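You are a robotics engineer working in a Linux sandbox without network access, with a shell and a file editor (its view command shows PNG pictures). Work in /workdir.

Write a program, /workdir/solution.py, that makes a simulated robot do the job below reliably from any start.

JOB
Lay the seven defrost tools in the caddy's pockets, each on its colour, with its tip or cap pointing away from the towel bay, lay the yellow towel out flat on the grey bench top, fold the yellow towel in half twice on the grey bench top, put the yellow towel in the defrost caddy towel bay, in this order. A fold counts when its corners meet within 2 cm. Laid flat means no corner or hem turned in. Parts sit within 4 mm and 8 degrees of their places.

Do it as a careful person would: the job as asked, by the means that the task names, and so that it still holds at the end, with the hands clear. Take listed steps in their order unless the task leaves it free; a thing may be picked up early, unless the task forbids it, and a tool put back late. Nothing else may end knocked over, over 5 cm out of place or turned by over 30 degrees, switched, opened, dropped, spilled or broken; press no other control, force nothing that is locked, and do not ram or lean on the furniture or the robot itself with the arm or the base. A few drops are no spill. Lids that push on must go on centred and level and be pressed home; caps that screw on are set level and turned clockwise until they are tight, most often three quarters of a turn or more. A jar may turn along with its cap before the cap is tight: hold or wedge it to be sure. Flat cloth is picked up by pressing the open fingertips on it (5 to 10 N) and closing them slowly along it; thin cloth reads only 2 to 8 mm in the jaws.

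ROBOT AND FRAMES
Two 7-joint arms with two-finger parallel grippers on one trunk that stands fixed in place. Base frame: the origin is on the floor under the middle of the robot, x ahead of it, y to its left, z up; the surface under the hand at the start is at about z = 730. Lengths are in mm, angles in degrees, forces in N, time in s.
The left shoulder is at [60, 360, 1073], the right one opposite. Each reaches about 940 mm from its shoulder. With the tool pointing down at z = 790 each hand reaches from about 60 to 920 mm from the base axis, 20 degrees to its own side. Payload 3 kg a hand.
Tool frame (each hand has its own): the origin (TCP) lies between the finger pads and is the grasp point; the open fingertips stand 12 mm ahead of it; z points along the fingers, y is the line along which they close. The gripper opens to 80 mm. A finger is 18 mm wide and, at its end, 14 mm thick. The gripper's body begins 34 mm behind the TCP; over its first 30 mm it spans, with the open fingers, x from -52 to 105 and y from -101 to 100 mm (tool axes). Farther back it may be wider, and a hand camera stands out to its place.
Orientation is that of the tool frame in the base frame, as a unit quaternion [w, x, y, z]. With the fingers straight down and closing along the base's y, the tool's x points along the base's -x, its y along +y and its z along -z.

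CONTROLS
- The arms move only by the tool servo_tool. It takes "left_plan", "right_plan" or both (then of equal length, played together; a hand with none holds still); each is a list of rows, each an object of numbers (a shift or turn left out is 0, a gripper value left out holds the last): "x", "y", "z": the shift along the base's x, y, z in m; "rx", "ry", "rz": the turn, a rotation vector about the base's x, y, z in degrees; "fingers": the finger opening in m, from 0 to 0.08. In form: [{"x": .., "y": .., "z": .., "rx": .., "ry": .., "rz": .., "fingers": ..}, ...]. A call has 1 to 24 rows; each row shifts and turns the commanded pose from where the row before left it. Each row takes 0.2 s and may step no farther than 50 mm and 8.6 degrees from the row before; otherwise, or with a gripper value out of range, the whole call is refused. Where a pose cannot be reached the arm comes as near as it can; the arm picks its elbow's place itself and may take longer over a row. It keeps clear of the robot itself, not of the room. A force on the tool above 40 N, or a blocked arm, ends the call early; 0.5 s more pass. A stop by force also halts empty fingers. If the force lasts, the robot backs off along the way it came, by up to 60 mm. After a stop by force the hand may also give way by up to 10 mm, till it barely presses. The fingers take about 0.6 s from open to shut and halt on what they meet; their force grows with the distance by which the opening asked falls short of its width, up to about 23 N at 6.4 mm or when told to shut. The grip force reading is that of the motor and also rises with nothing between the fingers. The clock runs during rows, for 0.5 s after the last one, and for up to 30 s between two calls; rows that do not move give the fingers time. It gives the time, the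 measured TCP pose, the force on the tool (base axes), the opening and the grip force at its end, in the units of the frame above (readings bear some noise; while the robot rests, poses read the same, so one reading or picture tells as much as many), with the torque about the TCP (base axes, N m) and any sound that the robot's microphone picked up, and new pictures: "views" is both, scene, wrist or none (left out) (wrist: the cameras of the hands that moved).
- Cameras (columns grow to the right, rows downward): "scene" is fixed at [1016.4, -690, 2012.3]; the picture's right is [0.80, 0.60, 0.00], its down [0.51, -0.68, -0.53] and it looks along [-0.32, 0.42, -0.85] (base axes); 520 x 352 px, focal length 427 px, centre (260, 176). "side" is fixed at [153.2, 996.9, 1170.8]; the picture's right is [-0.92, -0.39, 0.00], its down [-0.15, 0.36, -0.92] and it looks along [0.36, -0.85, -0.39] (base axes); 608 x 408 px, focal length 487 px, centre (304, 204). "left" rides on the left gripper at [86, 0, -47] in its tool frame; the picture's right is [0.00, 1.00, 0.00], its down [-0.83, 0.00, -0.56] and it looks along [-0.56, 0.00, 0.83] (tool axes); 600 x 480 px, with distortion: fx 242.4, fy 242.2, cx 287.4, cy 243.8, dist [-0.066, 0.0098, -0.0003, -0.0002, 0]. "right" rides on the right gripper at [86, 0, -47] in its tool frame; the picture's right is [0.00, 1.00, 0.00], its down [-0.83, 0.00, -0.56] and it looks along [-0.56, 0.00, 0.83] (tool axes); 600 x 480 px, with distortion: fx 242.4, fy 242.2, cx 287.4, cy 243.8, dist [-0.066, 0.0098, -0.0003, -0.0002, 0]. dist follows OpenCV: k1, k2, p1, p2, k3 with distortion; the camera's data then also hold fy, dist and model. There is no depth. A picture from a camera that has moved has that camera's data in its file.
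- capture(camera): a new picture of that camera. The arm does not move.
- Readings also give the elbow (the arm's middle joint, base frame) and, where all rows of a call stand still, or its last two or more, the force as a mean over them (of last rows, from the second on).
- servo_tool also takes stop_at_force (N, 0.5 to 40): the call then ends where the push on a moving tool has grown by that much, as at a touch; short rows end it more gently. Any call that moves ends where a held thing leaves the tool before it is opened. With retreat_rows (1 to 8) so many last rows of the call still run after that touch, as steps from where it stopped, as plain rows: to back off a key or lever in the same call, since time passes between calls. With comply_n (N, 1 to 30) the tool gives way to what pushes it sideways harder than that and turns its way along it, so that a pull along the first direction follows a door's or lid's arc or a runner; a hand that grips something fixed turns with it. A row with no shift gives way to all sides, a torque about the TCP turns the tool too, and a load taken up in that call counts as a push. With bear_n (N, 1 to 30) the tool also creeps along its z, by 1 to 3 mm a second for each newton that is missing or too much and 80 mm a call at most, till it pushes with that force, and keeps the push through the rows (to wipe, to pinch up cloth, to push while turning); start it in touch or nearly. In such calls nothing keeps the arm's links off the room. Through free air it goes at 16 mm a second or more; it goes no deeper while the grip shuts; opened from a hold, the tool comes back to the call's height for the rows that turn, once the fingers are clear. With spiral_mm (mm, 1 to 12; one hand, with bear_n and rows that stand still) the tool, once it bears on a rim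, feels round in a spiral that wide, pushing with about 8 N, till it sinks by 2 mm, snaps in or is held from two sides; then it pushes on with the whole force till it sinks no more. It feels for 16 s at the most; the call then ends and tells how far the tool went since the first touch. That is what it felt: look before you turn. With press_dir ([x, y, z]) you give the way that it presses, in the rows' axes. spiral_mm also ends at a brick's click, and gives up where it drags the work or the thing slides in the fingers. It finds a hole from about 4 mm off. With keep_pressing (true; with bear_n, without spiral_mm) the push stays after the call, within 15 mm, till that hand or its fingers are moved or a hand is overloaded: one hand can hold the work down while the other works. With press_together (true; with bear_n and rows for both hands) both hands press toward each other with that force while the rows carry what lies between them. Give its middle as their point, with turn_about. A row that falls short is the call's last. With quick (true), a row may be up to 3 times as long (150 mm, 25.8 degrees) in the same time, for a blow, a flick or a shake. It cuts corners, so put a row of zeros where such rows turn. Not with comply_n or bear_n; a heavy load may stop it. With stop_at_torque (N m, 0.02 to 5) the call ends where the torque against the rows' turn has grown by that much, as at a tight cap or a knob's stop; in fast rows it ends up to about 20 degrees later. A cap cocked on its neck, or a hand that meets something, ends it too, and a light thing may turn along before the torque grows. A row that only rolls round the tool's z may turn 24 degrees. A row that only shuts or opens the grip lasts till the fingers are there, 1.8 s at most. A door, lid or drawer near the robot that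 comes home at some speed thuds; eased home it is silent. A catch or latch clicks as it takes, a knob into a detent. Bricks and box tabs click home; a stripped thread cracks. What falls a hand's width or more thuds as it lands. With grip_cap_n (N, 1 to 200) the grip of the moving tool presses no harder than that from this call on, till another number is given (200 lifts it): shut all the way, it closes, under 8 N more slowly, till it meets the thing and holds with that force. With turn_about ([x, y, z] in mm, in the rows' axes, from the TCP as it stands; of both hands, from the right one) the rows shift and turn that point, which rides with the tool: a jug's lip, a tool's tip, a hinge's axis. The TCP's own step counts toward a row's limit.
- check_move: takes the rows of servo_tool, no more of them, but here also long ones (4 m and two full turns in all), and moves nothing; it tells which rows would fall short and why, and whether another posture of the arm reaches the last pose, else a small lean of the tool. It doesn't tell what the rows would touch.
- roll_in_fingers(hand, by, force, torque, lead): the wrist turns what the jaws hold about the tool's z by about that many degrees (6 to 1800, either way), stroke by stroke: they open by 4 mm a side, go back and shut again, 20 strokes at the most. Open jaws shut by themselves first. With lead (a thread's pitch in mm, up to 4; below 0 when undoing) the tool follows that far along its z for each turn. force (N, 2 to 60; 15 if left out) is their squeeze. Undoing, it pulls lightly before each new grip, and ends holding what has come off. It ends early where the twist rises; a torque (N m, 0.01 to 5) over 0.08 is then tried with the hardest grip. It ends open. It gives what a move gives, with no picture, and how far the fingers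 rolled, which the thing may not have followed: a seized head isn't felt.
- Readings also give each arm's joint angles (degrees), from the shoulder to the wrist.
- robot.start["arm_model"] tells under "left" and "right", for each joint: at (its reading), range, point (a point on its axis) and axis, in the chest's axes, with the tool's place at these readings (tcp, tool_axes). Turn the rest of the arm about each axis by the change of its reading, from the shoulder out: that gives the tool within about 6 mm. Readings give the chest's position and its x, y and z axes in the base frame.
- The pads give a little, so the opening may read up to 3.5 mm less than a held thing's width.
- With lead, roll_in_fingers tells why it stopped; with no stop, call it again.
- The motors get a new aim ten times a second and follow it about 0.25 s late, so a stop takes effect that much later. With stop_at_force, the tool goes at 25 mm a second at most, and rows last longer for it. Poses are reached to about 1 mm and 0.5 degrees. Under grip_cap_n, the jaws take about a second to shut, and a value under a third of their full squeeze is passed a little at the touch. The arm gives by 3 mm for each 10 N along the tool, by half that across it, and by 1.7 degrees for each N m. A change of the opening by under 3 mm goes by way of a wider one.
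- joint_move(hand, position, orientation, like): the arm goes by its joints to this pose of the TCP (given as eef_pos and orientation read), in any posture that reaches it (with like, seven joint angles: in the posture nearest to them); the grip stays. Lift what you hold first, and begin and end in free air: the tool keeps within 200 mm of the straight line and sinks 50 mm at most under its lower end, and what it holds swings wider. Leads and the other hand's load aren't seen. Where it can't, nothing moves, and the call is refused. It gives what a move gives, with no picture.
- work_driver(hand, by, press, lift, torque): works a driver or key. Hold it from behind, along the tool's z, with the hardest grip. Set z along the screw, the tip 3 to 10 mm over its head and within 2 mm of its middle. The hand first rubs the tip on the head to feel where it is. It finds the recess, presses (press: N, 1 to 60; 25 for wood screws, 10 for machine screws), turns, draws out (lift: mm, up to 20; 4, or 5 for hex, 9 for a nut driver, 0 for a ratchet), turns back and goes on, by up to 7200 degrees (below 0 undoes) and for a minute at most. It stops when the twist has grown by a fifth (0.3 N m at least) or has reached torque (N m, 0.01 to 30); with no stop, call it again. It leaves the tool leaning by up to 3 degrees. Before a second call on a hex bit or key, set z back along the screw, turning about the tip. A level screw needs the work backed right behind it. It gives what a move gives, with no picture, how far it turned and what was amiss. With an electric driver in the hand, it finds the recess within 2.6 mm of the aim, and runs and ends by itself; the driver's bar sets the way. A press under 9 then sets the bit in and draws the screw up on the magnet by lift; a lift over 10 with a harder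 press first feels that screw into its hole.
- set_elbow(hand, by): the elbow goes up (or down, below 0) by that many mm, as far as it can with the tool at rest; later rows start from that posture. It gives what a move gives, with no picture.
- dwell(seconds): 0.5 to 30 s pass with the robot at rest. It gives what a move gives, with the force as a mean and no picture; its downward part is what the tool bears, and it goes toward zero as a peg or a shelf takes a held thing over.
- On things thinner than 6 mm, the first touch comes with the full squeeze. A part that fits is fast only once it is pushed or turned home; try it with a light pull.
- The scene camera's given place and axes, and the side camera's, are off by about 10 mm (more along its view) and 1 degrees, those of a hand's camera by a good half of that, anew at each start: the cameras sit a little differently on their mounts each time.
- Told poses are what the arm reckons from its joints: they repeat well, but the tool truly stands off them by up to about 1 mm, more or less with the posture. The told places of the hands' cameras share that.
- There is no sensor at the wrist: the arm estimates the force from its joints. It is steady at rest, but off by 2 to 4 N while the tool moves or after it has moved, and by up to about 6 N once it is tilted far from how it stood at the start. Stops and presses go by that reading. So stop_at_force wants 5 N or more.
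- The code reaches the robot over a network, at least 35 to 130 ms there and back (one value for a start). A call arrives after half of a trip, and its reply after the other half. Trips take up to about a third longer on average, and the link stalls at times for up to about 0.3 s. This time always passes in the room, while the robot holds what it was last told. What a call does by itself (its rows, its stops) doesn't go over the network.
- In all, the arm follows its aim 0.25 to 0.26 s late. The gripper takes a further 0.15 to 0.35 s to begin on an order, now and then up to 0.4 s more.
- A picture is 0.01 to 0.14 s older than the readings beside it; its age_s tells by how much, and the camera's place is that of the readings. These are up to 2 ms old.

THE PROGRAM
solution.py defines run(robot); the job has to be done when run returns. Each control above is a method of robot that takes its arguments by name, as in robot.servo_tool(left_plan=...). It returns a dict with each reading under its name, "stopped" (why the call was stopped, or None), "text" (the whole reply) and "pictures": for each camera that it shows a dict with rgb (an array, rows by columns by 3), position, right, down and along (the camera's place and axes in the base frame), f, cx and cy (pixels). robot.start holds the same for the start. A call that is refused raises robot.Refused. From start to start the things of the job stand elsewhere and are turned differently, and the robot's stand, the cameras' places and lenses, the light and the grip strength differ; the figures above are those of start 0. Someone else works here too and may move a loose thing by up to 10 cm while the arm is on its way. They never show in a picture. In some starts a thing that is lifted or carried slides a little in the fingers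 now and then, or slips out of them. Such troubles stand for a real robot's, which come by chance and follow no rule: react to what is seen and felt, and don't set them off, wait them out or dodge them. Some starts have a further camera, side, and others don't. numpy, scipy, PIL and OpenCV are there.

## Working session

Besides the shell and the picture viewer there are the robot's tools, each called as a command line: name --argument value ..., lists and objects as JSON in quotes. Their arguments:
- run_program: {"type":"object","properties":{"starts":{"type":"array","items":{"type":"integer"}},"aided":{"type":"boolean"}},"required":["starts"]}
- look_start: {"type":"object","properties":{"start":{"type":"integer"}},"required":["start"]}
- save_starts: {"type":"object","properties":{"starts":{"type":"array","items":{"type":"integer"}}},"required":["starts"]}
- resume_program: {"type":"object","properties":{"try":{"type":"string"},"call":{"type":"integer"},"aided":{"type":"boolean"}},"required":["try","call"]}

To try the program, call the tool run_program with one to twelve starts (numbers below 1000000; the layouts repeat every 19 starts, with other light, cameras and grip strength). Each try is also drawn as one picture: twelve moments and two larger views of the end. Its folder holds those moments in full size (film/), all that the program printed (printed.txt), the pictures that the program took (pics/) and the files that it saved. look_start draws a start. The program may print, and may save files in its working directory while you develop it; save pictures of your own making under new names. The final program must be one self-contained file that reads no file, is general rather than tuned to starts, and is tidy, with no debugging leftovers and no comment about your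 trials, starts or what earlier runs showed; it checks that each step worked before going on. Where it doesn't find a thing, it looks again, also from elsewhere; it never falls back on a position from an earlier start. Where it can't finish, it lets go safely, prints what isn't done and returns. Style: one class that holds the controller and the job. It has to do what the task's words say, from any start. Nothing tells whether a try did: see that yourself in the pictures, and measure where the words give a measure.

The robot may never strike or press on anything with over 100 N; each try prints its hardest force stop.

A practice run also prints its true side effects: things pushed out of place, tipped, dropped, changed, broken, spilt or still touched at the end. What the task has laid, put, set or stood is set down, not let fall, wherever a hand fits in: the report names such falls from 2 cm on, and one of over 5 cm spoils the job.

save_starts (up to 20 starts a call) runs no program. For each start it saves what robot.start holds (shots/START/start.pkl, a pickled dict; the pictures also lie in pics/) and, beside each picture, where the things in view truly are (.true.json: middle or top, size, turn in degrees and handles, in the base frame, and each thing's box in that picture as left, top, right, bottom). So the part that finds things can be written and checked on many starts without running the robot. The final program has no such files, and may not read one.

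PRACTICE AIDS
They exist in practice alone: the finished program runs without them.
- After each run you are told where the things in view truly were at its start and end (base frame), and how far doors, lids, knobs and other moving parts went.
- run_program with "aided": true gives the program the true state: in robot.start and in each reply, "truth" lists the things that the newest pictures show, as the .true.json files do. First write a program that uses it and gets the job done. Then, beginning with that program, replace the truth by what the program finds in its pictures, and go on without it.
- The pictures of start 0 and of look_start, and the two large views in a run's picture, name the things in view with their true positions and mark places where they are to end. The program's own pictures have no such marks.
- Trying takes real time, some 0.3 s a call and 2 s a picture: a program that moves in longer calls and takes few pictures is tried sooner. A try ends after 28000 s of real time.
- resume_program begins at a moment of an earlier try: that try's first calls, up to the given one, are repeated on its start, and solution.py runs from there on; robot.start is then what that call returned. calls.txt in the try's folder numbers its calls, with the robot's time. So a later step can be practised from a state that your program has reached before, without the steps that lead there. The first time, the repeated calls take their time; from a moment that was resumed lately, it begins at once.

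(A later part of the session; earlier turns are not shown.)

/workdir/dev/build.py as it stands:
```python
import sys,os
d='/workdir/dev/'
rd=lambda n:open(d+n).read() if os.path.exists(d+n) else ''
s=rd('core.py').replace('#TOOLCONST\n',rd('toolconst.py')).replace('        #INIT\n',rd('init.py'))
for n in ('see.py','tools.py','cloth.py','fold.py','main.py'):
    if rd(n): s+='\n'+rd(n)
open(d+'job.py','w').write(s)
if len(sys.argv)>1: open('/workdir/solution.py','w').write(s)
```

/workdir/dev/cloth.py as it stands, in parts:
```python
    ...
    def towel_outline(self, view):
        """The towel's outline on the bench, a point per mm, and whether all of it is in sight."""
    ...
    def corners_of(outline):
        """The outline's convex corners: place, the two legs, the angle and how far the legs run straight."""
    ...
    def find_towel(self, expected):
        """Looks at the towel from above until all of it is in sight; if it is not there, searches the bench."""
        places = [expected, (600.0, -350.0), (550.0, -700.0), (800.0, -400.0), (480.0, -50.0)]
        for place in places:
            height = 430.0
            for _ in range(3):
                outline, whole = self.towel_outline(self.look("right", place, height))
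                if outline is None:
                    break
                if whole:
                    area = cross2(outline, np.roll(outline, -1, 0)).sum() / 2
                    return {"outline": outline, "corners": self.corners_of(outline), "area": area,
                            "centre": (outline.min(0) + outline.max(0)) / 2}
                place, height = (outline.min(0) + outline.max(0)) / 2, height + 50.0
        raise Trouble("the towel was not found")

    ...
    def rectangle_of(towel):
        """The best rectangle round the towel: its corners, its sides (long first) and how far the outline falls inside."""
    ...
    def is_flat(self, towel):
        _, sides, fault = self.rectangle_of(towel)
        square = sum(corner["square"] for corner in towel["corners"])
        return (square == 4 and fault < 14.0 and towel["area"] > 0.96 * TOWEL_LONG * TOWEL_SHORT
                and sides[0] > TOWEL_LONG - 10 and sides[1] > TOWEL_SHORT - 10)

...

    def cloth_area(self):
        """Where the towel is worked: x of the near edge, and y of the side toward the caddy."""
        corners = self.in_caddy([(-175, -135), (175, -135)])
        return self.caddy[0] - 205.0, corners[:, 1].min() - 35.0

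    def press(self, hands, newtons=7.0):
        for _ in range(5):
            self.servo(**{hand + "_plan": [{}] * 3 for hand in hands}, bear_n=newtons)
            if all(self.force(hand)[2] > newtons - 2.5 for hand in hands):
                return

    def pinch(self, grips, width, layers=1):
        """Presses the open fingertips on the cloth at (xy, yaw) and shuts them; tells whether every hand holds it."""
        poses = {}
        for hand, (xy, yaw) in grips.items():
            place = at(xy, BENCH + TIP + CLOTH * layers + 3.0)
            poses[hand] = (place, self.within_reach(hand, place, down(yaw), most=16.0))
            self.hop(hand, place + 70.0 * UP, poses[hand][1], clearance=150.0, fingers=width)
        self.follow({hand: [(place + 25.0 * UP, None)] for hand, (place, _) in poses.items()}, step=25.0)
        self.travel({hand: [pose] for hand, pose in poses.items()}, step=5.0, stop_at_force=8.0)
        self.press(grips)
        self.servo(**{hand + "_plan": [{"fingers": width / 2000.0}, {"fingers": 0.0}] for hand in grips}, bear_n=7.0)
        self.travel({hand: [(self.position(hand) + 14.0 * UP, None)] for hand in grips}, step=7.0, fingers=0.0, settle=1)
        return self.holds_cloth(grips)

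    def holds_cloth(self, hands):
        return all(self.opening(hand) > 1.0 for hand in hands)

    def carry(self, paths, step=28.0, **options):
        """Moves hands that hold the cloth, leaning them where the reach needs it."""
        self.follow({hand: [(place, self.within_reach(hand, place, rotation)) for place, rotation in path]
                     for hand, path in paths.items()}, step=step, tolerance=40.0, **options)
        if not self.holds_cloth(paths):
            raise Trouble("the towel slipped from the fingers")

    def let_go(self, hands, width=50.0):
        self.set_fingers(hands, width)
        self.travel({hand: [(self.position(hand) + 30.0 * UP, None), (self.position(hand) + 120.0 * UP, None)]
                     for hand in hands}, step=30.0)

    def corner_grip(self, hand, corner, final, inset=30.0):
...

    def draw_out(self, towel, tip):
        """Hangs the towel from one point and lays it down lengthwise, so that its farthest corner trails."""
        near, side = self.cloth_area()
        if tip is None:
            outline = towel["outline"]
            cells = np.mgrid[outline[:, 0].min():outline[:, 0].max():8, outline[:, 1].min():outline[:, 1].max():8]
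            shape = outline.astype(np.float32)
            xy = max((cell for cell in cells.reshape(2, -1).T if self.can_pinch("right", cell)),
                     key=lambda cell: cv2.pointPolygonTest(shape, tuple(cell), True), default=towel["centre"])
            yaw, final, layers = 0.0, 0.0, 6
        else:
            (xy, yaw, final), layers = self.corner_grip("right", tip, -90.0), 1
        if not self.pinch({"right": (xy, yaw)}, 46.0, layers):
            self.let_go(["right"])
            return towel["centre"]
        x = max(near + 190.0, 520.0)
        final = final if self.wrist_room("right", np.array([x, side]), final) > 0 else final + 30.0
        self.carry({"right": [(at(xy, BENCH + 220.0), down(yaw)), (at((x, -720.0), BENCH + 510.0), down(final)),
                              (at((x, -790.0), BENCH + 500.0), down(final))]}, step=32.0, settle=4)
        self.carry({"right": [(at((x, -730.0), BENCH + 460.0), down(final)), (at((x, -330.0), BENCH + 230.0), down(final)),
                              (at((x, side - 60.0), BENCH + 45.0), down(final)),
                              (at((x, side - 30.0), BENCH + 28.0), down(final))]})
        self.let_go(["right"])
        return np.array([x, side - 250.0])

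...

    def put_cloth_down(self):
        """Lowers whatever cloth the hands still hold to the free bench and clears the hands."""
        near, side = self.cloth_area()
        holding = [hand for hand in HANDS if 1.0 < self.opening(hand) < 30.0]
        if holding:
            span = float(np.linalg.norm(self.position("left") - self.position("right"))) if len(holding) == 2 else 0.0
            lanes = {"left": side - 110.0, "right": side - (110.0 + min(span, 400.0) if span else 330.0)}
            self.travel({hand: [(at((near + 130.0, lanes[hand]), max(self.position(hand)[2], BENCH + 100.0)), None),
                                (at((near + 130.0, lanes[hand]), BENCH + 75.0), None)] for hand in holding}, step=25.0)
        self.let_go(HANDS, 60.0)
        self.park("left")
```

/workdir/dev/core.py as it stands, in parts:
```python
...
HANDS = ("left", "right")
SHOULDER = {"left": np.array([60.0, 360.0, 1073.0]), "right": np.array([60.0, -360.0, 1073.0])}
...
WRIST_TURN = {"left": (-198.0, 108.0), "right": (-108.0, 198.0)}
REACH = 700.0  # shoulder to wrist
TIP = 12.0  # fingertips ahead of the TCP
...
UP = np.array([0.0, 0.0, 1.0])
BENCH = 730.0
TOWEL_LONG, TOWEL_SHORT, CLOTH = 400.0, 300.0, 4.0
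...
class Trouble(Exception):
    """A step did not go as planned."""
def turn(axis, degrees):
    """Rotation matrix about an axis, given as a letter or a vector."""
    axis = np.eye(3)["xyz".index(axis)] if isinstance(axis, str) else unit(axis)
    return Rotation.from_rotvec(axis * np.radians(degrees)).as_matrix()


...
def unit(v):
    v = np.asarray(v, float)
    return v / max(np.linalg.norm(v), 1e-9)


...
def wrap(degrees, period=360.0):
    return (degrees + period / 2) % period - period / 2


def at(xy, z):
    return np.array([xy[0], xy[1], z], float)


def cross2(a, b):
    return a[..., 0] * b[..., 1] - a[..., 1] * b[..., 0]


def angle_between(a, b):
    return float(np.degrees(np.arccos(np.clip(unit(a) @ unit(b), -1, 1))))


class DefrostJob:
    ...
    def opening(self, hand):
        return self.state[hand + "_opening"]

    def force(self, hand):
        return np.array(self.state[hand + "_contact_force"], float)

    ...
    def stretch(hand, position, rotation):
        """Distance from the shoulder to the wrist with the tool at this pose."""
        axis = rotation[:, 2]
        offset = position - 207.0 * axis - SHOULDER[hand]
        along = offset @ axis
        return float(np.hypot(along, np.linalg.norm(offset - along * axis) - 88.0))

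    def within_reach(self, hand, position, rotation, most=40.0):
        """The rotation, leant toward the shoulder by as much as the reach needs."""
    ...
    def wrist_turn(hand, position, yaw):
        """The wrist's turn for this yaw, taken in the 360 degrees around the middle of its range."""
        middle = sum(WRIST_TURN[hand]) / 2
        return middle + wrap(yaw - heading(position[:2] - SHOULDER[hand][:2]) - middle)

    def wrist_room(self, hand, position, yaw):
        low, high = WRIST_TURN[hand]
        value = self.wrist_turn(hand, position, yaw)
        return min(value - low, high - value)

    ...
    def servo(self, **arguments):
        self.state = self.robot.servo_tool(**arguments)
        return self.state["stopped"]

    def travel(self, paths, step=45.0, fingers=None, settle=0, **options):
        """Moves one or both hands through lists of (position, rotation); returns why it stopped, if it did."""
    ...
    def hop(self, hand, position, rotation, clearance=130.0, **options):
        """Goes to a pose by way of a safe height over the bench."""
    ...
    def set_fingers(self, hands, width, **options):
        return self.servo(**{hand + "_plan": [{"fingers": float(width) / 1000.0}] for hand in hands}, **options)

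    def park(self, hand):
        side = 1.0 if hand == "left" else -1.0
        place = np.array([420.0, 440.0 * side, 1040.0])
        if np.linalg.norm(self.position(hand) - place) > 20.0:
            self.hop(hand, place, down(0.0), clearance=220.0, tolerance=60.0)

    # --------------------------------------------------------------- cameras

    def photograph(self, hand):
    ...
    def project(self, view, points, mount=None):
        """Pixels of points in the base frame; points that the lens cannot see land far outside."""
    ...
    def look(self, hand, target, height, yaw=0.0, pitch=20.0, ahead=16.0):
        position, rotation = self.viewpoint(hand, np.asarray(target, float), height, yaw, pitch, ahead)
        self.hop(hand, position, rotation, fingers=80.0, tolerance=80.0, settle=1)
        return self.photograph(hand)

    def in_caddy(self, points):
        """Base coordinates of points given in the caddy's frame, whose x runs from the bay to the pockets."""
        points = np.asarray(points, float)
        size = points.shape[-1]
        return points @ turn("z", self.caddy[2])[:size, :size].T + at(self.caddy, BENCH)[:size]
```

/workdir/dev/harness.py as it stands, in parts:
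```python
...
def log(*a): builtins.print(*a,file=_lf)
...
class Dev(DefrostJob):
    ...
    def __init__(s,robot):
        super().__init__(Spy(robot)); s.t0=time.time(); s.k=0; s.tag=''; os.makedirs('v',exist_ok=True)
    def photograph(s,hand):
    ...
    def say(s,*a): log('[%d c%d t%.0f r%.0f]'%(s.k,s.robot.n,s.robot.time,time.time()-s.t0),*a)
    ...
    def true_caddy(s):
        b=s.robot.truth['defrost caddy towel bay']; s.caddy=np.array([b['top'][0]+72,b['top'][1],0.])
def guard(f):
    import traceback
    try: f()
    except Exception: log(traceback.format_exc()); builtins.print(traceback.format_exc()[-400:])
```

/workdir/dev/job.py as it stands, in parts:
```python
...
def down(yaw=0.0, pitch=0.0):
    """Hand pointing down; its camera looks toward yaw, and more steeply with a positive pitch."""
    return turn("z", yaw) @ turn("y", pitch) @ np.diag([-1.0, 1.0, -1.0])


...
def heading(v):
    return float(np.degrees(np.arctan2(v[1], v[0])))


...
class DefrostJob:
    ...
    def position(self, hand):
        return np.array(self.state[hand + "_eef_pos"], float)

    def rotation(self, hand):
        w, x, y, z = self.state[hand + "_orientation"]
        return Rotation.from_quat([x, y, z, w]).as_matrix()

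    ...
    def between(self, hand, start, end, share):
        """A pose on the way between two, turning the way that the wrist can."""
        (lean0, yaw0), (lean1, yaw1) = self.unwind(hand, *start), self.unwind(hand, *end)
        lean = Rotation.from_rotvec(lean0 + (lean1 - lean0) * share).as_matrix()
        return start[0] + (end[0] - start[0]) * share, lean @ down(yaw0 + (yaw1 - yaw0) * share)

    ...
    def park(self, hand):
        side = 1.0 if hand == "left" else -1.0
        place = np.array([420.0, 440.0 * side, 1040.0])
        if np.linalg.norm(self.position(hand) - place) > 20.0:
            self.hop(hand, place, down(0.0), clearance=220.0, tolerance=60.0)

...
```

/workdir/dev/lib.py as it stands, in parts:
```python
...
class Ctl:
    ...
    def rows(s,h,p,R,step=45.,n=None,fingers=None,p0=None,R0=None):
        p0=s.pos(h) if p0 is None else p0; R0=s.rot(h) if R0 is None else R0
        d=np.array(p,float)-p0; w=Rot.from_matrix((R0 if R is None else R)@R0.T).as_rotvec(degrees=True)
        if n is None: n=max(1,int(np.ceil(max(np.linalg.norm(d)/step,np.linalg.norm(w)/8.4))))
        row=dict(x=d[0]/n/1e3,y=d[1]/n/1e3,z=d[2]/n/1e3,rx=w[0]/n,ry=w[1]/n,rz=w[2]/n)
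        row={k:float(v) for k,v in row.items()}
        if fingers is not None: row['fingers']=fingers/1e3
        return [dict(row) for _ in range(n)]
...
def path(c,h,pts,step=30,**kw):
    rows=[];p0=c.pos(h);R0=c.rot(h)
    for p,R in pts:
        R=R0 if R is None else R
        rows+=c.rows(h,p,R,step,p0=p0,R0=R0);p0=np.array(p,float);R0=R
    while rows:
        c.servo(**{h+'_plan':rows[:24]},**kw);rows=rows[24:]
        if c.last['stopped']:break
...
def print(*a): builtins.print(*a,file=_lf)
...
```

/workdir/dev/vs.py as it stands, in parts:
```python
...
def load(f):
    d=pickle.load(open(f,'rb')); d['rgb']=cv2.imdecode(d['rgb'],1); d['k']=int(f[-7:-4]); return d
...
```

View /workdir/dev/m1.png

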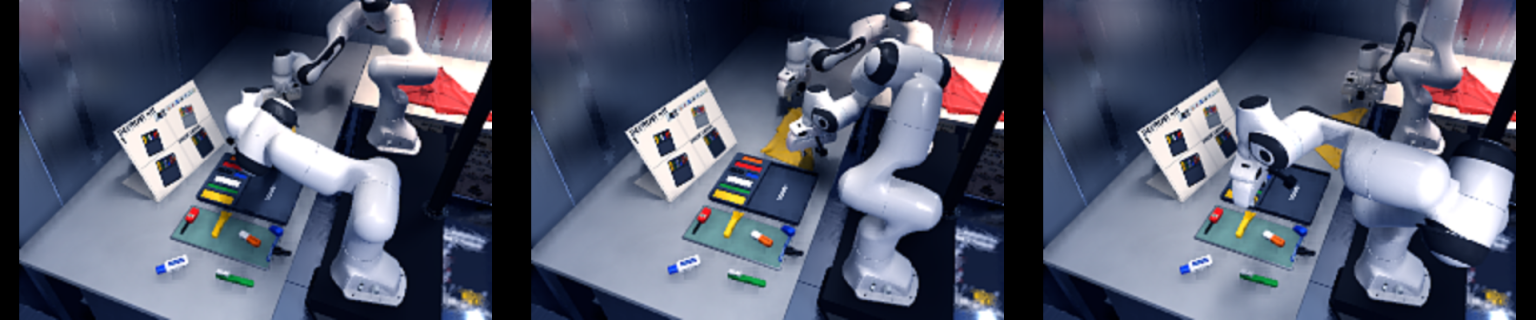

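```bash
cd /workdir; python3 - <<'E'
import pickle,numpy as np
d=pickle.load(open('shots/7/start.pkl','rb'))
for h in ('left','right'):
    m=d['arm_model'][h]
    print(h,{k:(v if k!='joints' else '') for k,v in m.items()} if isinstance(m,dict) else m)
    for j in m.get('joints',[]): print('  ',j)
for s in range(19):
    d=pickle.load(open(f'shots/{s}/start.pkl','rb')); print(s,d['left_eef_pos'],d['left_joint angles'],d['right_eef_pos'],d['right_joint angles'], d.get('chest position'))
E
cat > solution.py <<'E'
import sys
sys.path.insert(0,'/workdir/dev')
from harness import *
def run(robot):
    j=Dev(robot)
    def chk(h,p,R):
        P,Q=j.position(h),j.rotation(h); rows=[]; before=(P,Q)
        for k in range(1,9):
            after=j.between(h,(P,Q),(p,R),k/8)
            sp=Rotation.from_matrix(after[1]@before[1].T).as_rotvec(degrees=True)
            rows.append(dict(zip(("x","y","z","rx","ry","rz"),np.r_[(after[0]-before[0])/1000,sp].tolist()))); before=after
        r=robot.check_move(**{h+'_plan':rows}); log(h,p,round(heading(-R[:,0])),r['text'][:330].replace('\n',' '))
    def f():
        j.park('left'); j.park('right'); log(j.state['text'])
        for x in (150,230,330):
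            for yaw in (-135,-90,-45,45,90):
                chk('left',np.array([x,-20,1000.]),down(yaw))
        for yaw in (-135,-90,-45,45,90): chk('left',np.array([300,-20,760.]),down(yaw))
        for x in (150,230,300):
            for yaw in (-90,45,90,135):
                chk('right',np.array([x,-480,1000.]),down(yaw))
        for x in (250,300):
            for yaw in (-45,45,135,180): chk('right',np.array([x,-400,760.]),down(yaw))
    guard(f)
E
```

```text
left {'at': [6.82, -4.37, 6.93, 118.9, 0.58, 65.45, 13.52], 'range': [[-164.0, 164.0], [-99.0, 99.0], [-164.0, 164.0], [6.0, 174.0], [-164.0, 164.0], [-33.0, 179.0], [-209.0, 119.0]], 'point': [[60.0, 360.0, 0.0], [60.0, 360.0, 0.0], [36.1, 362.9, 315.1], [116.0, 343.3, 321.3], [488.8, 252.9, 236.7], [488.8, 252.9, 236.7], [574.3, 232.4, 129.7]], 'axis': [[0.0, 0.0, -1.0], [0.1188, 0.9929, 0.0], [0.0756, -0.009, -0.9971], [0.2374, 0.9714, 0.0092], [-0.8844, 0.2123, 0.4157], [0.2333, 0.9724, -0.0001], [0.0002, 0.0, 1.0]], 'slides': [False, False, False, False, False, False, False], 'tcp': [574.3, 232.4, 29.7], 'tool_axes': [[-1.0, -0.0005, 0.0002], [-0.0005, 1.0, 0.0], [-0.0002, 0.0, -1.0]]}
right {'at': [6.98, -16.44, 7.56, 146.35, 2.79, 49.98, 12.45], 'range': [[-164.0, 164.0], [-99.0, 99.0], [-164.0, 164.0], [6.0, 174.0], [-164.0, 164.0], [-33.0, 179.0], [-209.0, 119.0]], 'point': [[60.0, -360.0, 0.0], [60.0, -360.0, 0.0], [-28.8, -370.9, 303.1], [47.8, -350.6, 326.2], [385.8, -271.9, 142.4], [385.8, -271.9, 142.4], [471.8, -252.9, 35.4]], 'axis': [[0.0, 0.0, 1.0], [-0.1216, 0.9926, 0.0], [-0.2809, -0.0344, 0.9591], [-0.2457, 0.9686, -0.0372], [0.7479, 0.165, -0.643], [-0.2155, 0.9765, 0.0], [0.0001, 0.0, -1.0]], 'slides': [False, False, False, False, False, False, False], 'tcp': [471.8, -252.9, -64.6],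 'tool_axes': [[-1.0, 0.0001, -0.0001], [0.0001, 1.0, 0.0], [0.0001, 0.0, -1.0]]}
0 [473.2, 199.6, 1085.2] [12.3, -18.8, 8.3, 136.5, 3.0, 62.2, 18.8] [537.1, -192.8, 1030.4] [14.2, -4.6, 5.1, 130.2, 0.5, 54.3, 18.9] [0.0, 0.0, 1073.1]
1 [528.0, 255.9, 1010.2] [6.5, -7.2, 6.0, 136.5, 1.0, 50.7, 11.9] [573.4, -257.8, 1042.8] [6.3, -2.4, 4.9, 125.8, 0.2, 56.6, 10.9] [0.1, -0.1, 1073.1]
2 [604.0, 300.6, 1041.7] [2.6, 1.7, 3.7, 120.9, -0.1, 57.5, 6.3] [552.7, -201.6, 1031.0] [13.1, -2.6, 4.6, 127.9, 0.2, 54.7, 17.5] [-0.0, -0.1, 1073.0]
3 [491.1, 272.7, 1026.2] [5.0, -15.4, 6.3, 142.5, 2.1, 52.8, 9.8] [479.0, -190.2, 1043.8] [12.5, -14.8, 9.2, 139.0, 2.8, 55.6, 19.8] [0.0, -0.1, 1072.9]
4 [576.5, 227.0, 1088.5] [10.0, -3.2, 4.4, 119.7, 0.3, 63.4, 14.3] [596.4, -186.6, 1081.4] [13.4, 2.3, 4.5, 114.1, -0.2, 63.6, 18.0] [-0.2, 0.2, 1073.0]
5 [584.8, 286.9, 1017.6] [6.0, 0.5, 1.9, 126.3, 0.0, 53.2, 8.0] [649.4, -188.0, 1009.9] [11.2, 14.6, 5.4, 108.7, -1.6, 56.7, 17.3] [-0.1, 0.0, 1073.1]
6 [478.7, 268.6, 1019.0] [5.5, -16.8, 6.7, 145.0, 2.5, 51.7, 10.4] [596.4, -223.1, 1026.8] [9.2, 3.6, 5.2, 120.9, -0.4, 55.5, 14.6] [-0.1, -0.2, 1073.1]
7 [574.2, 232.6, 1102.8] [6.8, -4.4, 6.9, 118.9, 0.6, 65.5, 13.5] [471.9, -252.7, 1008.6] [7.0, -16.4, 7.6, 146.4, 2.8, 50.0, 12.4] [0.1, -0.0, 1073.0]
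8 [583.2, 308.0, 1029.5] [3.6, -1.0, 2.1, 126.2, 0.0, 54.8, 5.7] [534.1, -277.9, 1063.3] [5.1, -10.8, 4.6, 132.0, 1.0, 58.8, 9.0] [-0.1, -0.1, 1072.9]
9 [555.9, 277.6, 1093.5] [5.7, -8.6, 3.6, 125.0, 0.6, 63.6, 9.0] [635.2, -147.2, 1093.7] [14.9, 10.5, 5.7, 101.7, -1.1, 67.9, 21.0] [0.0, 0.0, 1072.9]
10 [339.6, 673.2, 1020.0] [-48.7, -18.4, 0.5, 146.5, 0.2, 51.9, -48.3] [594.5, -172.2, 1073.3] [14.7, 3.1, 4.7, 114.3, -0.3, 62.6, 19.5] [-0.1, 0.0, 1073.1]
11 [484.0, 175.1, 1028.8] [16.6, -11.7, 6.8, 138.3, 1.7, 53.3, 22.4] [615.2, -257.6, 1104.3] [5.4, 1.6, 5.1, 111.6, -0.2, 66.9, 10.5] [-0.1, 0.1, 1073.1]
12 [504.6, 121.5, 1049.9] [22.8, -6.0, 5.3, 128.8, 0.6, 57.1, 27.8] [502.3, -200.5, 1066.8] [12.8, -13.0, 6.7, 133.6, 1.8, 59.3, 18.4] [0.0, -0.0, 1072.8]
13 [614.6, 289.9, 1085.4] [3.3, 1.3, 4.0, 114.8, -0.2, 63.8, 7.4] [486.0, -197.5, 1085.3] [12.3, -16.6, 8.0, 134.3, 2.5, 62.1, 18.7] [0.1, -0.1, 1073.0]
14 [520.7, 260.6, 1091.2] [6.8, -14.0, 5.1, 131.0, 1.4, 63.0, 11.1] [492.5, -220.1, 1045.9] [9.6, -14.4, 8.0, 138.3, 2.6, 56.0, 16.1] [0.1, 0.0, 1073.0]
15 [586.1, 309.4, 1019.7] [3.3, 0.1, 2.3, 126.4, 0.0, 53.6, 5.6] [550.3, -222.8, 1078.3] [9.8, -6.9, 5.7, 125.4, 0.8, 61.4, 15.0] [-0.0, 0.0, 1073.0]
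16 [489.5, 211.1, 1046.8] [12.4, -14.4, 6.5, 138.2, 1.9, 56.1, 17.6] [552.5, -238.9, 1075.5] [8.2, -7.0, 5.5, 126.0, 0.7, 60.9, 13.3] [-0.1, -0.2, 1073.2]
17 [546.8, 201.7, 1031.1] [12.0, -3.5, 6.0, 128.9, 0.5, 54.6, 17.7] [614.1, -264.3, 1085.9] [5.3, 1.9, 4.5, 114.0, -0.2, 64.1, 9.9] [-0.1, 0.1, 1073.1]
18 [585.9, 347.6, 1017.4] [1.6, -0.2, -0.2, 127.1, 0.0, 53.1, 1.6] [518.2, -159.2, 1037.7] [18.4, -5.9, 5.1, 130.7, 0.7, 55.2, 23.3] [-0.0, -0.0, 1073.0]
```

run_program --starts '[7]'

```text
start 7: the program ran to its end; ended at 6 s after 42 calls; force stops 0; side effects: none; picture: runs/011_start7/film.png
truly, at the start (base frame, mm): frost scraper middle [521.0, 335.0, 748.0], turned -177.0 degrees; seal brush middle [393.0, 513.0, 745.0], turned -85.0 degrees; de-icer spray middle [594.0, 539.0, 741.0], turned -47.0 degrees; drain bung middle [289.0, 369.0, 745.0], turned 106.0 degrees; door wedge middle [336.0, 295.0, 750.0], turned -117.0 degrees; probe thermometer middle [628.0, 365.0, 748.0], turned 0.0 degrees; seal wax stick middle [404.0, 361.0, 748.0], turned -105.0 degrees; yellow towel middle [686.0, -401.0, 758.0], its own corners [[587.0, -367.0, 736.0], [700.0, -411.0, 733.0], [789.0, -485.0, 733.0], [613.0, -383.0, 753.0]], 21% lying open; grey bench top top [675.0, -325.0, 730.0], turned -90.0 degrees; defrost caddy towel bay top [413.0, 120.0, 734.0], turned -90.0 degrees; defrost caddy middle [485.0, 120.0, 742.0], turned -90.0 degrees; tool board middle [485.0, 365.0, 734.0], turned -90.0 degrees; leaflet middle [833.0, 93.0, 863.0], turned -101.0 degrees
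truly, at the end (base frame, mm): frost scraper middle [521.0, 335.0, 748.0], turned -177.0 degrees; seal brush middle [393.0, 513.0, 745.0], turned -85.0 degrees; de-icer spray middle [594.0, 539.0, 741.0], turned -47.0 degrees; drain bung middle [289.0, 369.0, 745.0], turned 106.0 degrees; door wedge middle [336.0, 295.0, 750.0], turned -117.0 degrees; probe thermometer middle [628.0, 365.0, 748.0], turned 0.0 degrees; seal wax stick middle [404.0, 361.0, 748.0], turned -105.0 degrees; yellow towel middle [686.0, -401.0, 758.0], its own corners [[587.0, -367.0, 736.0], [700.0, -411.0, 733.0], [789.0, -485.0, 733.0], [613.0, -383.0, 753.0]], 21% lying open; grey bench top top [675.0, -325.0, 730.0], turned -90.0 degrees; defrost caddy towel bay top [413.0, 120.0, 734.0], turned -90.0 degrees; tool board middle [485.0, 365.0, 734.0], turned -90.0 degrees
```

```bash
cd /workdir; cat runs/011_start7/log.txt | cut -c1-330
```

```text
time: 3.5
left_eef_pos: [419.9, 439.9, 1039.5]
left_orientation: [0.0, -0.001, 1.0, 0.0]
left_contact_force: [-0.5, -1.1, -0.3]
left_ft_torque: [-0.02, -0.14, 0.07]
left_opening: 80.0
left_grasp_force: 0.0
left_joint angles: [-4.3, -30.1, -8.1, 153.1, -4.8, 56.9, -8.6]
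left_elbow: [-28.9, 365.0, 1386.9]
right_eef_pos: [419.5, -440.9, 1039.9]
right_orientation: [0.001, -0.001, 1.0, 0.002]
right_contact_force: [0.5, 0.8, 1.3]
right_ft_torque: [-0.19, 0.14, 0.12]
right_opening: 80.0
right_grasp_force: 0.1
right_joint angles: [-4.3, -30.2, -8.3, 153.1, -4.7, 56.9, -9.0]
right_elbow: [-29.1, -365.1, 1386.9]
right joints allow a turn about the tool's z of: [180.0, -250.0]
chest position: [0.1, 0.1, 1073.0]
chest axes: [[1.0, -0.0001, -0.0001], [0.0001, 1.0, -0.0001], [0.0001, 0.0001, 1.0]]
left [ 150.  -20. 1000.] -135 every row is in reach
left [ 150.  -20. 1000.] -90 every row is in reach
left [ 150.  -20. 1000.] -45 every row is in reach
left [ 150.  -20. 1000.] 45 every row is in reach
left [ 150.  -20. 1000.] 90 every row is in reach
left [ 230.  -20. 1000.] -135 every row is in reach
left [ 230.  -20. 1000.] -90 every row is in reach
left [ 230.  -20. 1000.] -45 every row is in reach
left [ 230.  -20. 1000.] 45 every row is in reach
left [ 230.  -20. 1000.] 90 every row is in reach
left [ 330.  -20. 1000.] -135 every row is in reach
left [ 330.  -20. 1000.] -90 every row is in reach
left [ 330.  -20. 1000.] -45 every row is in reach
left [ 330.  -20. 1000.] 45 every row is in reach
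left [ 330.  -20. 1000.] 90 every row is in reach
left [300. -20. 760.] -135 every row is in reach
left [300. -20. 760.] -90 every row is in reach
left [300. -20. 760.] -45 every row is in reach
left [300. -20. 760.] 45 every row is in reach
left [300. -20. 760.] 90 every row is in reach
right [ 150. -480. 1000.] -90 right hand would fall short: row 6, 7, 8 (row 6: joint 2, 4 at its end (1 is at the shoulder); short by 10.0 mm and 3.0 degrees; no clear posture reaches the last pose from here; it does with the tool turned by [21.0, 21.0, 0.0] degrees about the base axes)
right [ 150. -480. 1000.] 45 right hand would fall short: row 6, 7, 8 (row 6: joint 2, 4 at its end (1 is at the shoulder); short by 12.0 mm and 2.0 degrees; no clear posture reaches the last pose from here; it does with the tool turned by [21.0, 21.0, 0.0] degrees about the base axes)
right [ 150. -480. 1000.] 90 right hand would fall short: row 6, 7, 8 (row 6: joint 2, 4 at its end (1 is at the shoulder); short by 13.0 mm and 4.0 degrees; no clear posture reaches the last pose from here; it does with the tool turned by [21.0, 21.0, 0.0] degrees about the base axes)
right [ 150. -480. 1000.] 135 right hand would fall short: row 6, 7, 8 (row 6: joint 2, 4 at its end (1 is at the shoulder); short by 12.0 mm and 6.0 degrees; no clear posture reaches the last pose from here; it does with the tool turned by [0.0, 30.0, 0.0] degrees about the base axes)
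right [ 230. -480. 1000.] -90 every row is in reach
right [ 230. -480. 1000.] 45 right hand would fall short: row 8 (row 8: the arm would meet the robot's body; short by 8.0 mm and 2.0 degrees; no clear posture reaches the last pose from here; it does with the tool turned by [-11.0, 11.0, 0.0] degrees about the base axes)
right [ 230. -480. 1000.] 90 every row is in reach
right [ 230. -480. 1000.] 135 every row is in reach
right [ 300. -480. 1000.] -90 every row is in reach
right [ 300. -480. 1000.] 45 every row is in reach
right [ 300. -480. 1000.] 90 every row is in reach
right [ 300. -480. 1000.] 135 every row is in reach
right [ 250. -400.  760.] -45 right hand would fall short: row 6, 7, 8 (row 6: joint 4 at its end (1 is at the shoulder); short by 38.0 mm and 5.0 degrees; another posture of the arm reaches the last pose)
right [ 250. -400.  760.] 45 right hand would fall short: row 6, 7, 8 (row 6: joint 4 at its end (1 is at the shoulder); short by 39.0 mm and 5.0 degrees; another posture of the arm reaches the last pose)
right [ 250. -400.  760.] 135 right hand would fall short: row 6, 7, 8 (row 6: joint 4 at its end (1 is at the shoulder); short by 40.0 mm and 16.0 degrees; another posture of the arm reaches the last pose)
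right [ 250. -400.  760.] 180 right hand would fall short: row 6, 7, 8 (row 6: joint 4 at its end (1 is at the shoulder); short by 40.0 mm and 22.0 degrees; another posture of the arm reaches the last pose)
right [ 300. -400.  760.] -45 every row is in reach
right [ 300. -400.  760.] 45 every row is in reach
right [ 300. -400.  760.] 135 every row is in reach
right [ 300. -400.  760.] 180 right hand would fall short: row 8 (row 8: joint 4, 7 at its end (1 is at the shoulder); short by 37.0 mm and 22.0 degrees; another posture of the arm reaches the last pose)
```

```bash
cd /workdir; python3 - <<'E'
s=open('dev/cloth.py').read()
a=s.index("    def cloth_area(self):"); b=s.index("    def put_cloth_down(self):")
new='''    def cloth_area(self):
        """Where the towel is worked: x of the near edge, and y of the side toward the caddy."""
        corners = self.in_caddy([(-175, -135), (175, -135)])
        return self.caddy[0] - 205.0, corners[:, 1].min() - 75.0

    def press(self, hands, newtons):
        for _ in range(5):
            self.servo(**{hand + "_plan": [{}] * 3 for hand in hands}, bear_n=newtons)
            if all(self.force(hand)[2] > newtons - 2.5 for hand in hands):
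                return

    def pinch(self, grips, width=46.0, layers=1, newtons=7.0):
        """Presses the open fingertips on the cloth at (xy, yaw) and shuts them; returns the hands that got nothing."""
        poses = {}
        for hand, (xy, yaw) in grips.items():
            place = at(xy, BENCH + TIP + CLOTH * layers + 3.0)
            poses[hand] = (place, self.within_reach(hand, place, down(yaw), most=16.0))
            self.hop(hand, place + 40.0 * UP, poses[hand][1], clearance=150.0, fingers=width)
        self.follow({hand: [(place + 16.0 * UP, None)] for hand, (place, _) in poses.items()}, step=25.0)
        self.travel({hand: [pose] for hand, pose in poses.items()}, step=5.0, stop_at_force=8.0)
        self.press(grips, newtons)
        rows = [{"fingers": width / 2000.0}, {"fingers": 0.0}]
        if self.servo(**{hand + "_plan": rows for hand in grips}, bear_n=newtons):
            self.servo(**{hand + "_plan": [{}, {"fingers": 0.0}] for hand in grips}, bear_n=newtons - 2.0)
        self.travel({hand: [(self.position(hand) + 14.0 * UP, None)] for hand in grips}, step=7.0, fingers=0.0, settle=1)
        return [hand for hand in grips if not 1.0 < self.opening(hand) < 22.0]

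    def take_corners(self, corners, yaws):
        """Pinches a corner with each of these hands, trying again farther in where a hand got nothing."""
        missing = list(corners)
        for inset, newtons in ((30.0, 7.0), (36.0, 9.0), (44.0, 10.0)):
            missing = self.pinch({hand: (corners[hand]["at"] + inset * corners[hand]["inward"], yaws[hand])
                                  for hand in missing}, newtons=newtons)
            if not missing:
                return
        raise Trouble("a corner could not be pinched")

    def carry(self, paths, step=28.0, **options):
        """Moves hands that hold the cloth, leaning them where the reach needs it."""
        self.follow({hand: [(place, self.within_reach(hand, place, rotation)) for place, rotation in path]
                     for hand, path in paths.items()}, step=step, tolerance=40.0, **options)
        if any(self.opening(hand) < 1.0 for hand in paths):
            raise Trouble("the towel slipped from the fingers")

    def let_go(self, hands, width=50.0):
        self.set_fingers(hands, width)
        self.travel({hand: [(self.position(hand) + 30.0 * UP, None), (self.position(hand) + 120.0 * UP, None)]
                     for hand in hands}, step=40.0)

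    def corner_yaws(self, hand, corner, final, end):
        """The yaw for a pinch astride the corner's bisector, and the yaw at which that bisector points along final."""
        yaw, change = heading(corner["inward"]), wrap(final - heading(corner["inward"]))
        low, high = WRIST_TURN[hand]
        swing = heading(end - SHOULDER[hand][:2]) - heading(corner["at"] - SHOULDER[hand][:2])

        def room(option):
            first = self.wrist_turn(hand, corner["at"], option)
            last = first + change - swing
            return min(first - low, high - first, last - low, high - last)

        yaw = max((yaw, yaw + 180.0), key=room)
        return yaw, yaw + change

    def can_pinch(self, hand, xy):
        near, _ = self.cloth_area()
        place = at(xy, BENCH + TIP)
        local = turn("z", -self.caddy[2])[:2, :2] @ (xy - self.caddy[:2])
        return (self.stretch(hand, place, self.within_reach(hand, place, down(), most=10.0)) <= REACH
                and np.linalg.norm(xy - SHOULDER[hand][:2]) > 250.0 and xy[0] > near - 5.0 and local[1] < -170.0)

    def can_take(self, hand, corner):
        return self.can_pinch(hand, corner["at"] + 30.0 * corner["inward"])

    def draw_out(self, towel, tip):
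        """Hangs the towel from one point and lays it down lengthwise, so that its farthest corner trails."""
        near, side = self.cloth_area()
        x = max(near + 170.0, 480.0)
        if tip is None:
            outline = towel["outline"]
            cells = np.mgrid[outline[:, 0].min():outline[:, 0].max():8, outline[:, 1].min():outline[:, 1].max():8]
            shape = outline.astype(np.float32)
            xy = max((cell for cell in cells.reshape(2, -1).T if self.can_pinch("right", cell)),
                     key=lambda cell: cv2.pointPolygonTest(shape, tuple(cell), True), default=towel["centre"])
            yaw = final = 0.0
            if self.pinch({"right": (xy, yaw)}, layers=6):
                raise Trouble("the heap could not be pinched")
        else:
            yaw, final = self.corner_yaws("right", tip, -90.0, np.array([x, side]))
            self.take_corners({"right": tip}, {"right": yaw})
        final = final if self.wrist_room("right", np.array([x, side]), final) > 0 else final + 30.0
        self.carry({"right": [(at(self.position("right"), BENCH + 220.0), down(yaw)),
                              (at((x, -760.0), BENCH + 510.0), down(final)),
                              (at((x, -830.0), BENCH + 500.0), down(final))]}, step=36.0, settle=3)
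        self.carry({"right": [(at((x, -770.0), BENCH + 460.0), down(final)), (at((x, -370.0), BENCH + 230.0), down(final)),
                              (at((x, side - 60.0), BENCH + 45.0), down(final)),
                              (at((x, side - 30.0), BENCH + 28.0), down(final))]}, step=32.0)
        self.let_go(["right"])
        return np.array([x, side - 250.0])

    def spread(self, pair, span, drop, start, end, finals):
        """Takes two corners, stretches the towel between the hands and lays it down while they go from start to end."""
        _, side = self.cloth_area()
        lanes = {"left": side - 25.0, "right": side - 25.0 - span}
        corners = dict(zip(HANDS, pair))
        yaws = {hand: self.corner_yaws(hand, corners[hand], final, np.array([(start + end) / 2, lanes[hand]]))
                for hand, final in zip(HANDS, finals)}
        self.hop("right", at(pair[1]["at"] + 30.0 * pair[1]["inward"], BENCH + 150.0), down(yaws["right"][0]),
                 tolerance=60.0)
        self.take_corners(corners, {hand: yaws[hand][0] for hand in HANDS})
        sign = np.sign(end - start)
        way = [(start, drop + 25.0), (start + sign * 60.0, drop - 10.0), (end - sign * 25.0, 40.0), (end, 24.0)]
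        self.carry({hand: [(self.position(hand) + 90.0 * UP, down(yaws[hand][0])),
                           (at((start, lanes[hand]), BENCH + drop + 60.0), down(yaws[hand][1]))] for hand in HANDS},
                   settle=4)
        self.carry({hand: [(at((x, lanes[hand]), BENCH + z), down(yaws[hand][1])) for x, z in way] for hand in HANDS},
                   step=24.0)
        self.let_go(HANDS)
        self.park("left")
        return np.array([end - sign * drop / 2, side - span / 2 - 25.0])

    def corner_pairs(self, towel):
        """Pairs of corners that the left and the right hand can take together, with the distance between them."""
        tips = [corner for corner in towel["corners"] if corner["angle"] < 105]
        for first in tips:
            for second in tips:
                if (first["at"][1] - second["at"][1] > 220.0 and self.can_take("left", first)
                        and self.can_take("right", second)):
                    yield (first, second), float(np.linalg.norm(first["at"] - second["at"]))

    def long_hem(self, towel):
        """The pair of corners that most surely ends a long hem, and whether the towel lies toward the robot from it."""
        best = None
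        for pair, distance in self.corner_pairs(towel):
            square = [corner for corner in pair if corner["square"]]
            if not square or not (340.0 if len(square) == 2 else 370.0) < distance < TOWEL_LONG + 14:
                continue
            line = unit(pair[1]["at"] - pair[0]["at"])
            askew = [min(angle_between(leg, line * way) for leg in corner["legs"]) for corner, way in zip(pair, (1, -1))]
            if max(askew) > 25.0:
                continue
            score = 60.0 * len(square) - sum(askew) - 0.5 * abs(distance - TOWEL_LONG)
            if best is None or score > best[0]:
                best = (score, pair, cross2(line, towel["centre"] - pair[0]["at"]) < 0)
        return best and best[1:]

    def crease_contrast(self, view, start, end):
        """How strongly the edge of a layer shows along about this line on the towel."""
        shade = np.log(view["rgb"][..., :2].astype(np.float32).sum(2) + 10.0)
        along, across = np.linspace(0.0, 1.0, 60)[:, None, None], np.arange(-5.0, 5.1, 1.0)[None, :, None]
        normal, best = unit(end - start) @ turn("z", 90.0)[:2, :2], 0.0
        for first in np.arange(-8.0, 8.1, 1.5):
            for last in np.arange(-12.0, 12.1, 1.5):
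                points = (start + first * normal) * (1 - along) + (end + last * normal) * along + across * normal
                pixels = self.project(view, np.dstack([points, np.full(points.shape[:2], BENCH + 2 * CLOTH)]))
                strip = cv2.remap(shade, *pixels.astype(np.float32).transpose(2, 0, 1), cv2.INTER_LINEAR)
                best = max(best, float(np.abs(np.diff(strip.mean(0), 2)).sum()))
        return best

    def upper_ear(self, towel):
        """Of a towel doubled along its diagonal, the corner of the upper layer and the two ends of the fold."""
        corners = towel["corners"]
        if len(corners) < 3:
            return None
        ends = max(((a["at"], b["at"]) for a in corners for b in corners), key=lambda e: np.linalg.norm(e[0] - e[1]))
        line = unit(ends[1] - ends[0])
        depths = cross2(line, towel["outline"] - ends[0])
        if np.linalg.norm(ends[1] - ends[0]) < 450.0 or min(depths.max(), -depths.min()) > 30.0:
            return None
        ears = []
        for corner in corners:
            tip = max(ends, key=lambda end: np.linalg.norm(end - corner["at"]))
            if corner["square"] and abs(cross2(line, corner["at"] - ends[0])) > 190.0:
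                leg = min(corner["legs"], key=lambda leg: angle_between(leg, tip - corner["at"]))
                ears.append((self.crease_contrast(towel["view"], corner["at"] + 110.0 * leg, corner["at"] + 260.0 * leg),
                             corner))
        self.debug = [(round(c, 3), e["at"]) for c, e in ears]
        if not ears or len(ears) > 2:
            return None
        contrast, ear = max(ears, key=lambda found: found[0])
        if len(ears) == 1 and contrast < 0.05 or not self.can_take("right", ear):
            return None
        return ear, ends

    def turn_over(self, ear, ends):
        """Opens the doubled towel like a book."""
        normal = unit(ends[1] - ends[0]) @ turn("z", 90.0)[:2, :2]
        normal *= np.sign(normal @ (ends[0] - ear["at"]))
        yaw, _ = self.corner_yaws("right", ear, heading(ear["inward"]), (ends[0] + ends[1]) / 2)
        self.take_corners({"right": ear}, {"right": yaw})
        grip = self.position("right")[:2]
        depth = normal @ (ends[0] - grip)
        arc = [(0.12, 0.35), (0.45, 0.68), (1.0, 0.82), (1.5, 0.68), (1.88, 0.35), (2.05, 0.14)]
        self.carry({"right": [(at(grip + normal * depth * ahead, BENCH + depth * up), down(yaw)) for ahead, up in arc]})
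        self.let_go(["right"])
        return (ends[0] + ends[1]) / 2

    def lay_flat(self, expected):
        """Works the towel open: drawn out by a corner, stretched along its diagonal, opened, and laid by a long hem."""
        near, _ = self.cloth_area()
        drawn, repeats, last = False, 0, None
        for attempt in range(self.most):
            try:
                towel = self.find_towel(expected)
                if self.is_flat(towel) and self.lies_for_folding(towel):
                    return towel
                hem = self.long_hem(towel) if towel["area"] > 0.72 * TOWEL_LONG * TOWEL_SHORT else None
                ear = None if hem else self.upper_ear(towel)
                pair, distance = max(self.corner_pairs(towel), key=lambda found: found[1], default=(None, 0.0))
                step = "hem" if hem else "ear" if ear else "diagonal" if distance > 462.0 else "draw"
                repeats, last = (repeats + 1 if step == last else 0), step
                if step == "hem" and repeats < 4:
                    pair, away = hem
                    span = TOWEL_LONG - 4.0 - sum(21.0 if corner["square"] else 28.0 for corner in pair)
                    start, end = (max(near - 30.0, 290.0), near + 310.0) if away else (near + 375.0, near + 45.0)
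                    expected = self.spread(pair, span, TOWEL_SHORT - 20.0, start, end,
                                           (-135.0, 135.0) if away else (-45.0, 45.0))
                elif step == "ear" and repeats < 2:
                    expected = self.turn_over(*ear)
                elif step == "diagonal" and repeats < 2:
                    start = max(near - 100.0, 270.0)
                    expected = self.spread(pair, 436.0, 240.0, start, max(near + 255.0, start + 300.0), (-90.0, 90.0))
                else:
                    tips = [corner for corner in towel["corners"] if corner["angle"] < 115 and self.can_take("right", corner)]
                    tip = max(tips, default=None, key=lambda corner: 60.0 * corner["square"] + (
                        -corner["at"][1] if drawn else np.linalg.norm(corner["at"] - towel["centre"])))
                    expected, drawn = self.draw_out(towel, tip), True
            except Trouble as trouble:
                print(f"while laying the towel out: {trouble}")
                self.put_cloth_down()
        raise Trouble("the towel could not be laid flat")

    def lies_for_folding(self, towel):
        box, _, _ = self.rectangle_of(towel)
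        long_side = max((box[1] - box[0], box[2] - box[1]), key=np.linalg.norm)
        return abs(wrap(heading(long_side) - 90.0, 180.0)) < 12.0

'''
s=s[:a]+new+s[b:]
s=s.replace('''                outline, whole = self.towel_outline(self.look("right", place, height))
''','''                view = self.look("right", place, height)
                outline, whole = self.towel_outline(view)
''').replace('''"corners": self.corners_of(outline), "area": area,''','''"corners": self.corners_of(outline), "area": area, "view": view,''')
open('dev/cloth.py','w').write(s)
s=open('dev/core.py').read()
s=s.replace('''            self.hop(hand, place, down(0.0), clearance=220.0, tolerance=60.0)
''','''            self.hop(hand, place, down(0.0), clearance=220.0, tolerance=60.0)
        if self.state[hand + "_elbow"][2] < 1340.0:
            self.state = self.robot.set_elbow(hand=hand, by=250.0)
''')
open('dev/core.py','w').write(s)
s=open('dev/harness.py').read()
s=s.replace("    def draw_out(s","""    def upper_ear(s,t):
        s.debug=None; r=super().upper_ear(t); s.debug is not None and log('      ears',s.debug); return r
    def turn_over(s,e,ends): s.say('TURN',e['at'],ends); return super().turn_over(e,ends)
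    def follow(s,paths,**k):
        try: return super().follow(paths,**k)
        except Trouble:
            for h in paths: log('      FAIL',h,'want',paths[h][-1][0],'at',s.position(h),s.state[h+'_joint angles'],s.state[h+'_elbow'])
            log('      ',[l for l in s.state['text'].split('\\n') if 'short' in l or 'reach' in l]); raise
    def draw_out(s""").replace("s.tag=''; os","s.tag=''; s.most=8; os")
open('dev/harness.py','w').write(s)
E
python3 dev/build.py
cat > solution.py <<'E'
import sys
sys.path.insert(0,'/workdir/dev')
from harness import *
def run(robot):
    j=Dev(robot); j.most=7
    def f():
        j.true_caddy(); j.park('left'); j.lay_flat((680.,-380.)); j.say('FLAT')
    guard(f)
E
sed -i 's/builtins.print(traceback.format_exc()\[-400:\])/builtins.print(traceback.format_exc()[-90:])/' dev/harness.py
cat > dev/lg.sh <<'E'
#!/bin/bash
for r in "$@"; do echo "== $r"; grep -v -e truth -e '^ *File' -e '\^\^' -e '^    [a-z]' -e Traceback $r/log.txt | sed 's/array//g; s/np\.//g; s/stopped in //; s/the force on the tool passed its limit at//; s/(the readings.*//; s/; the commanded.*//; s/  */ /g' | cut -c1-${W:-170}; done
E
chmod +x dev/lg.sh
```

```text
(no output)
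```

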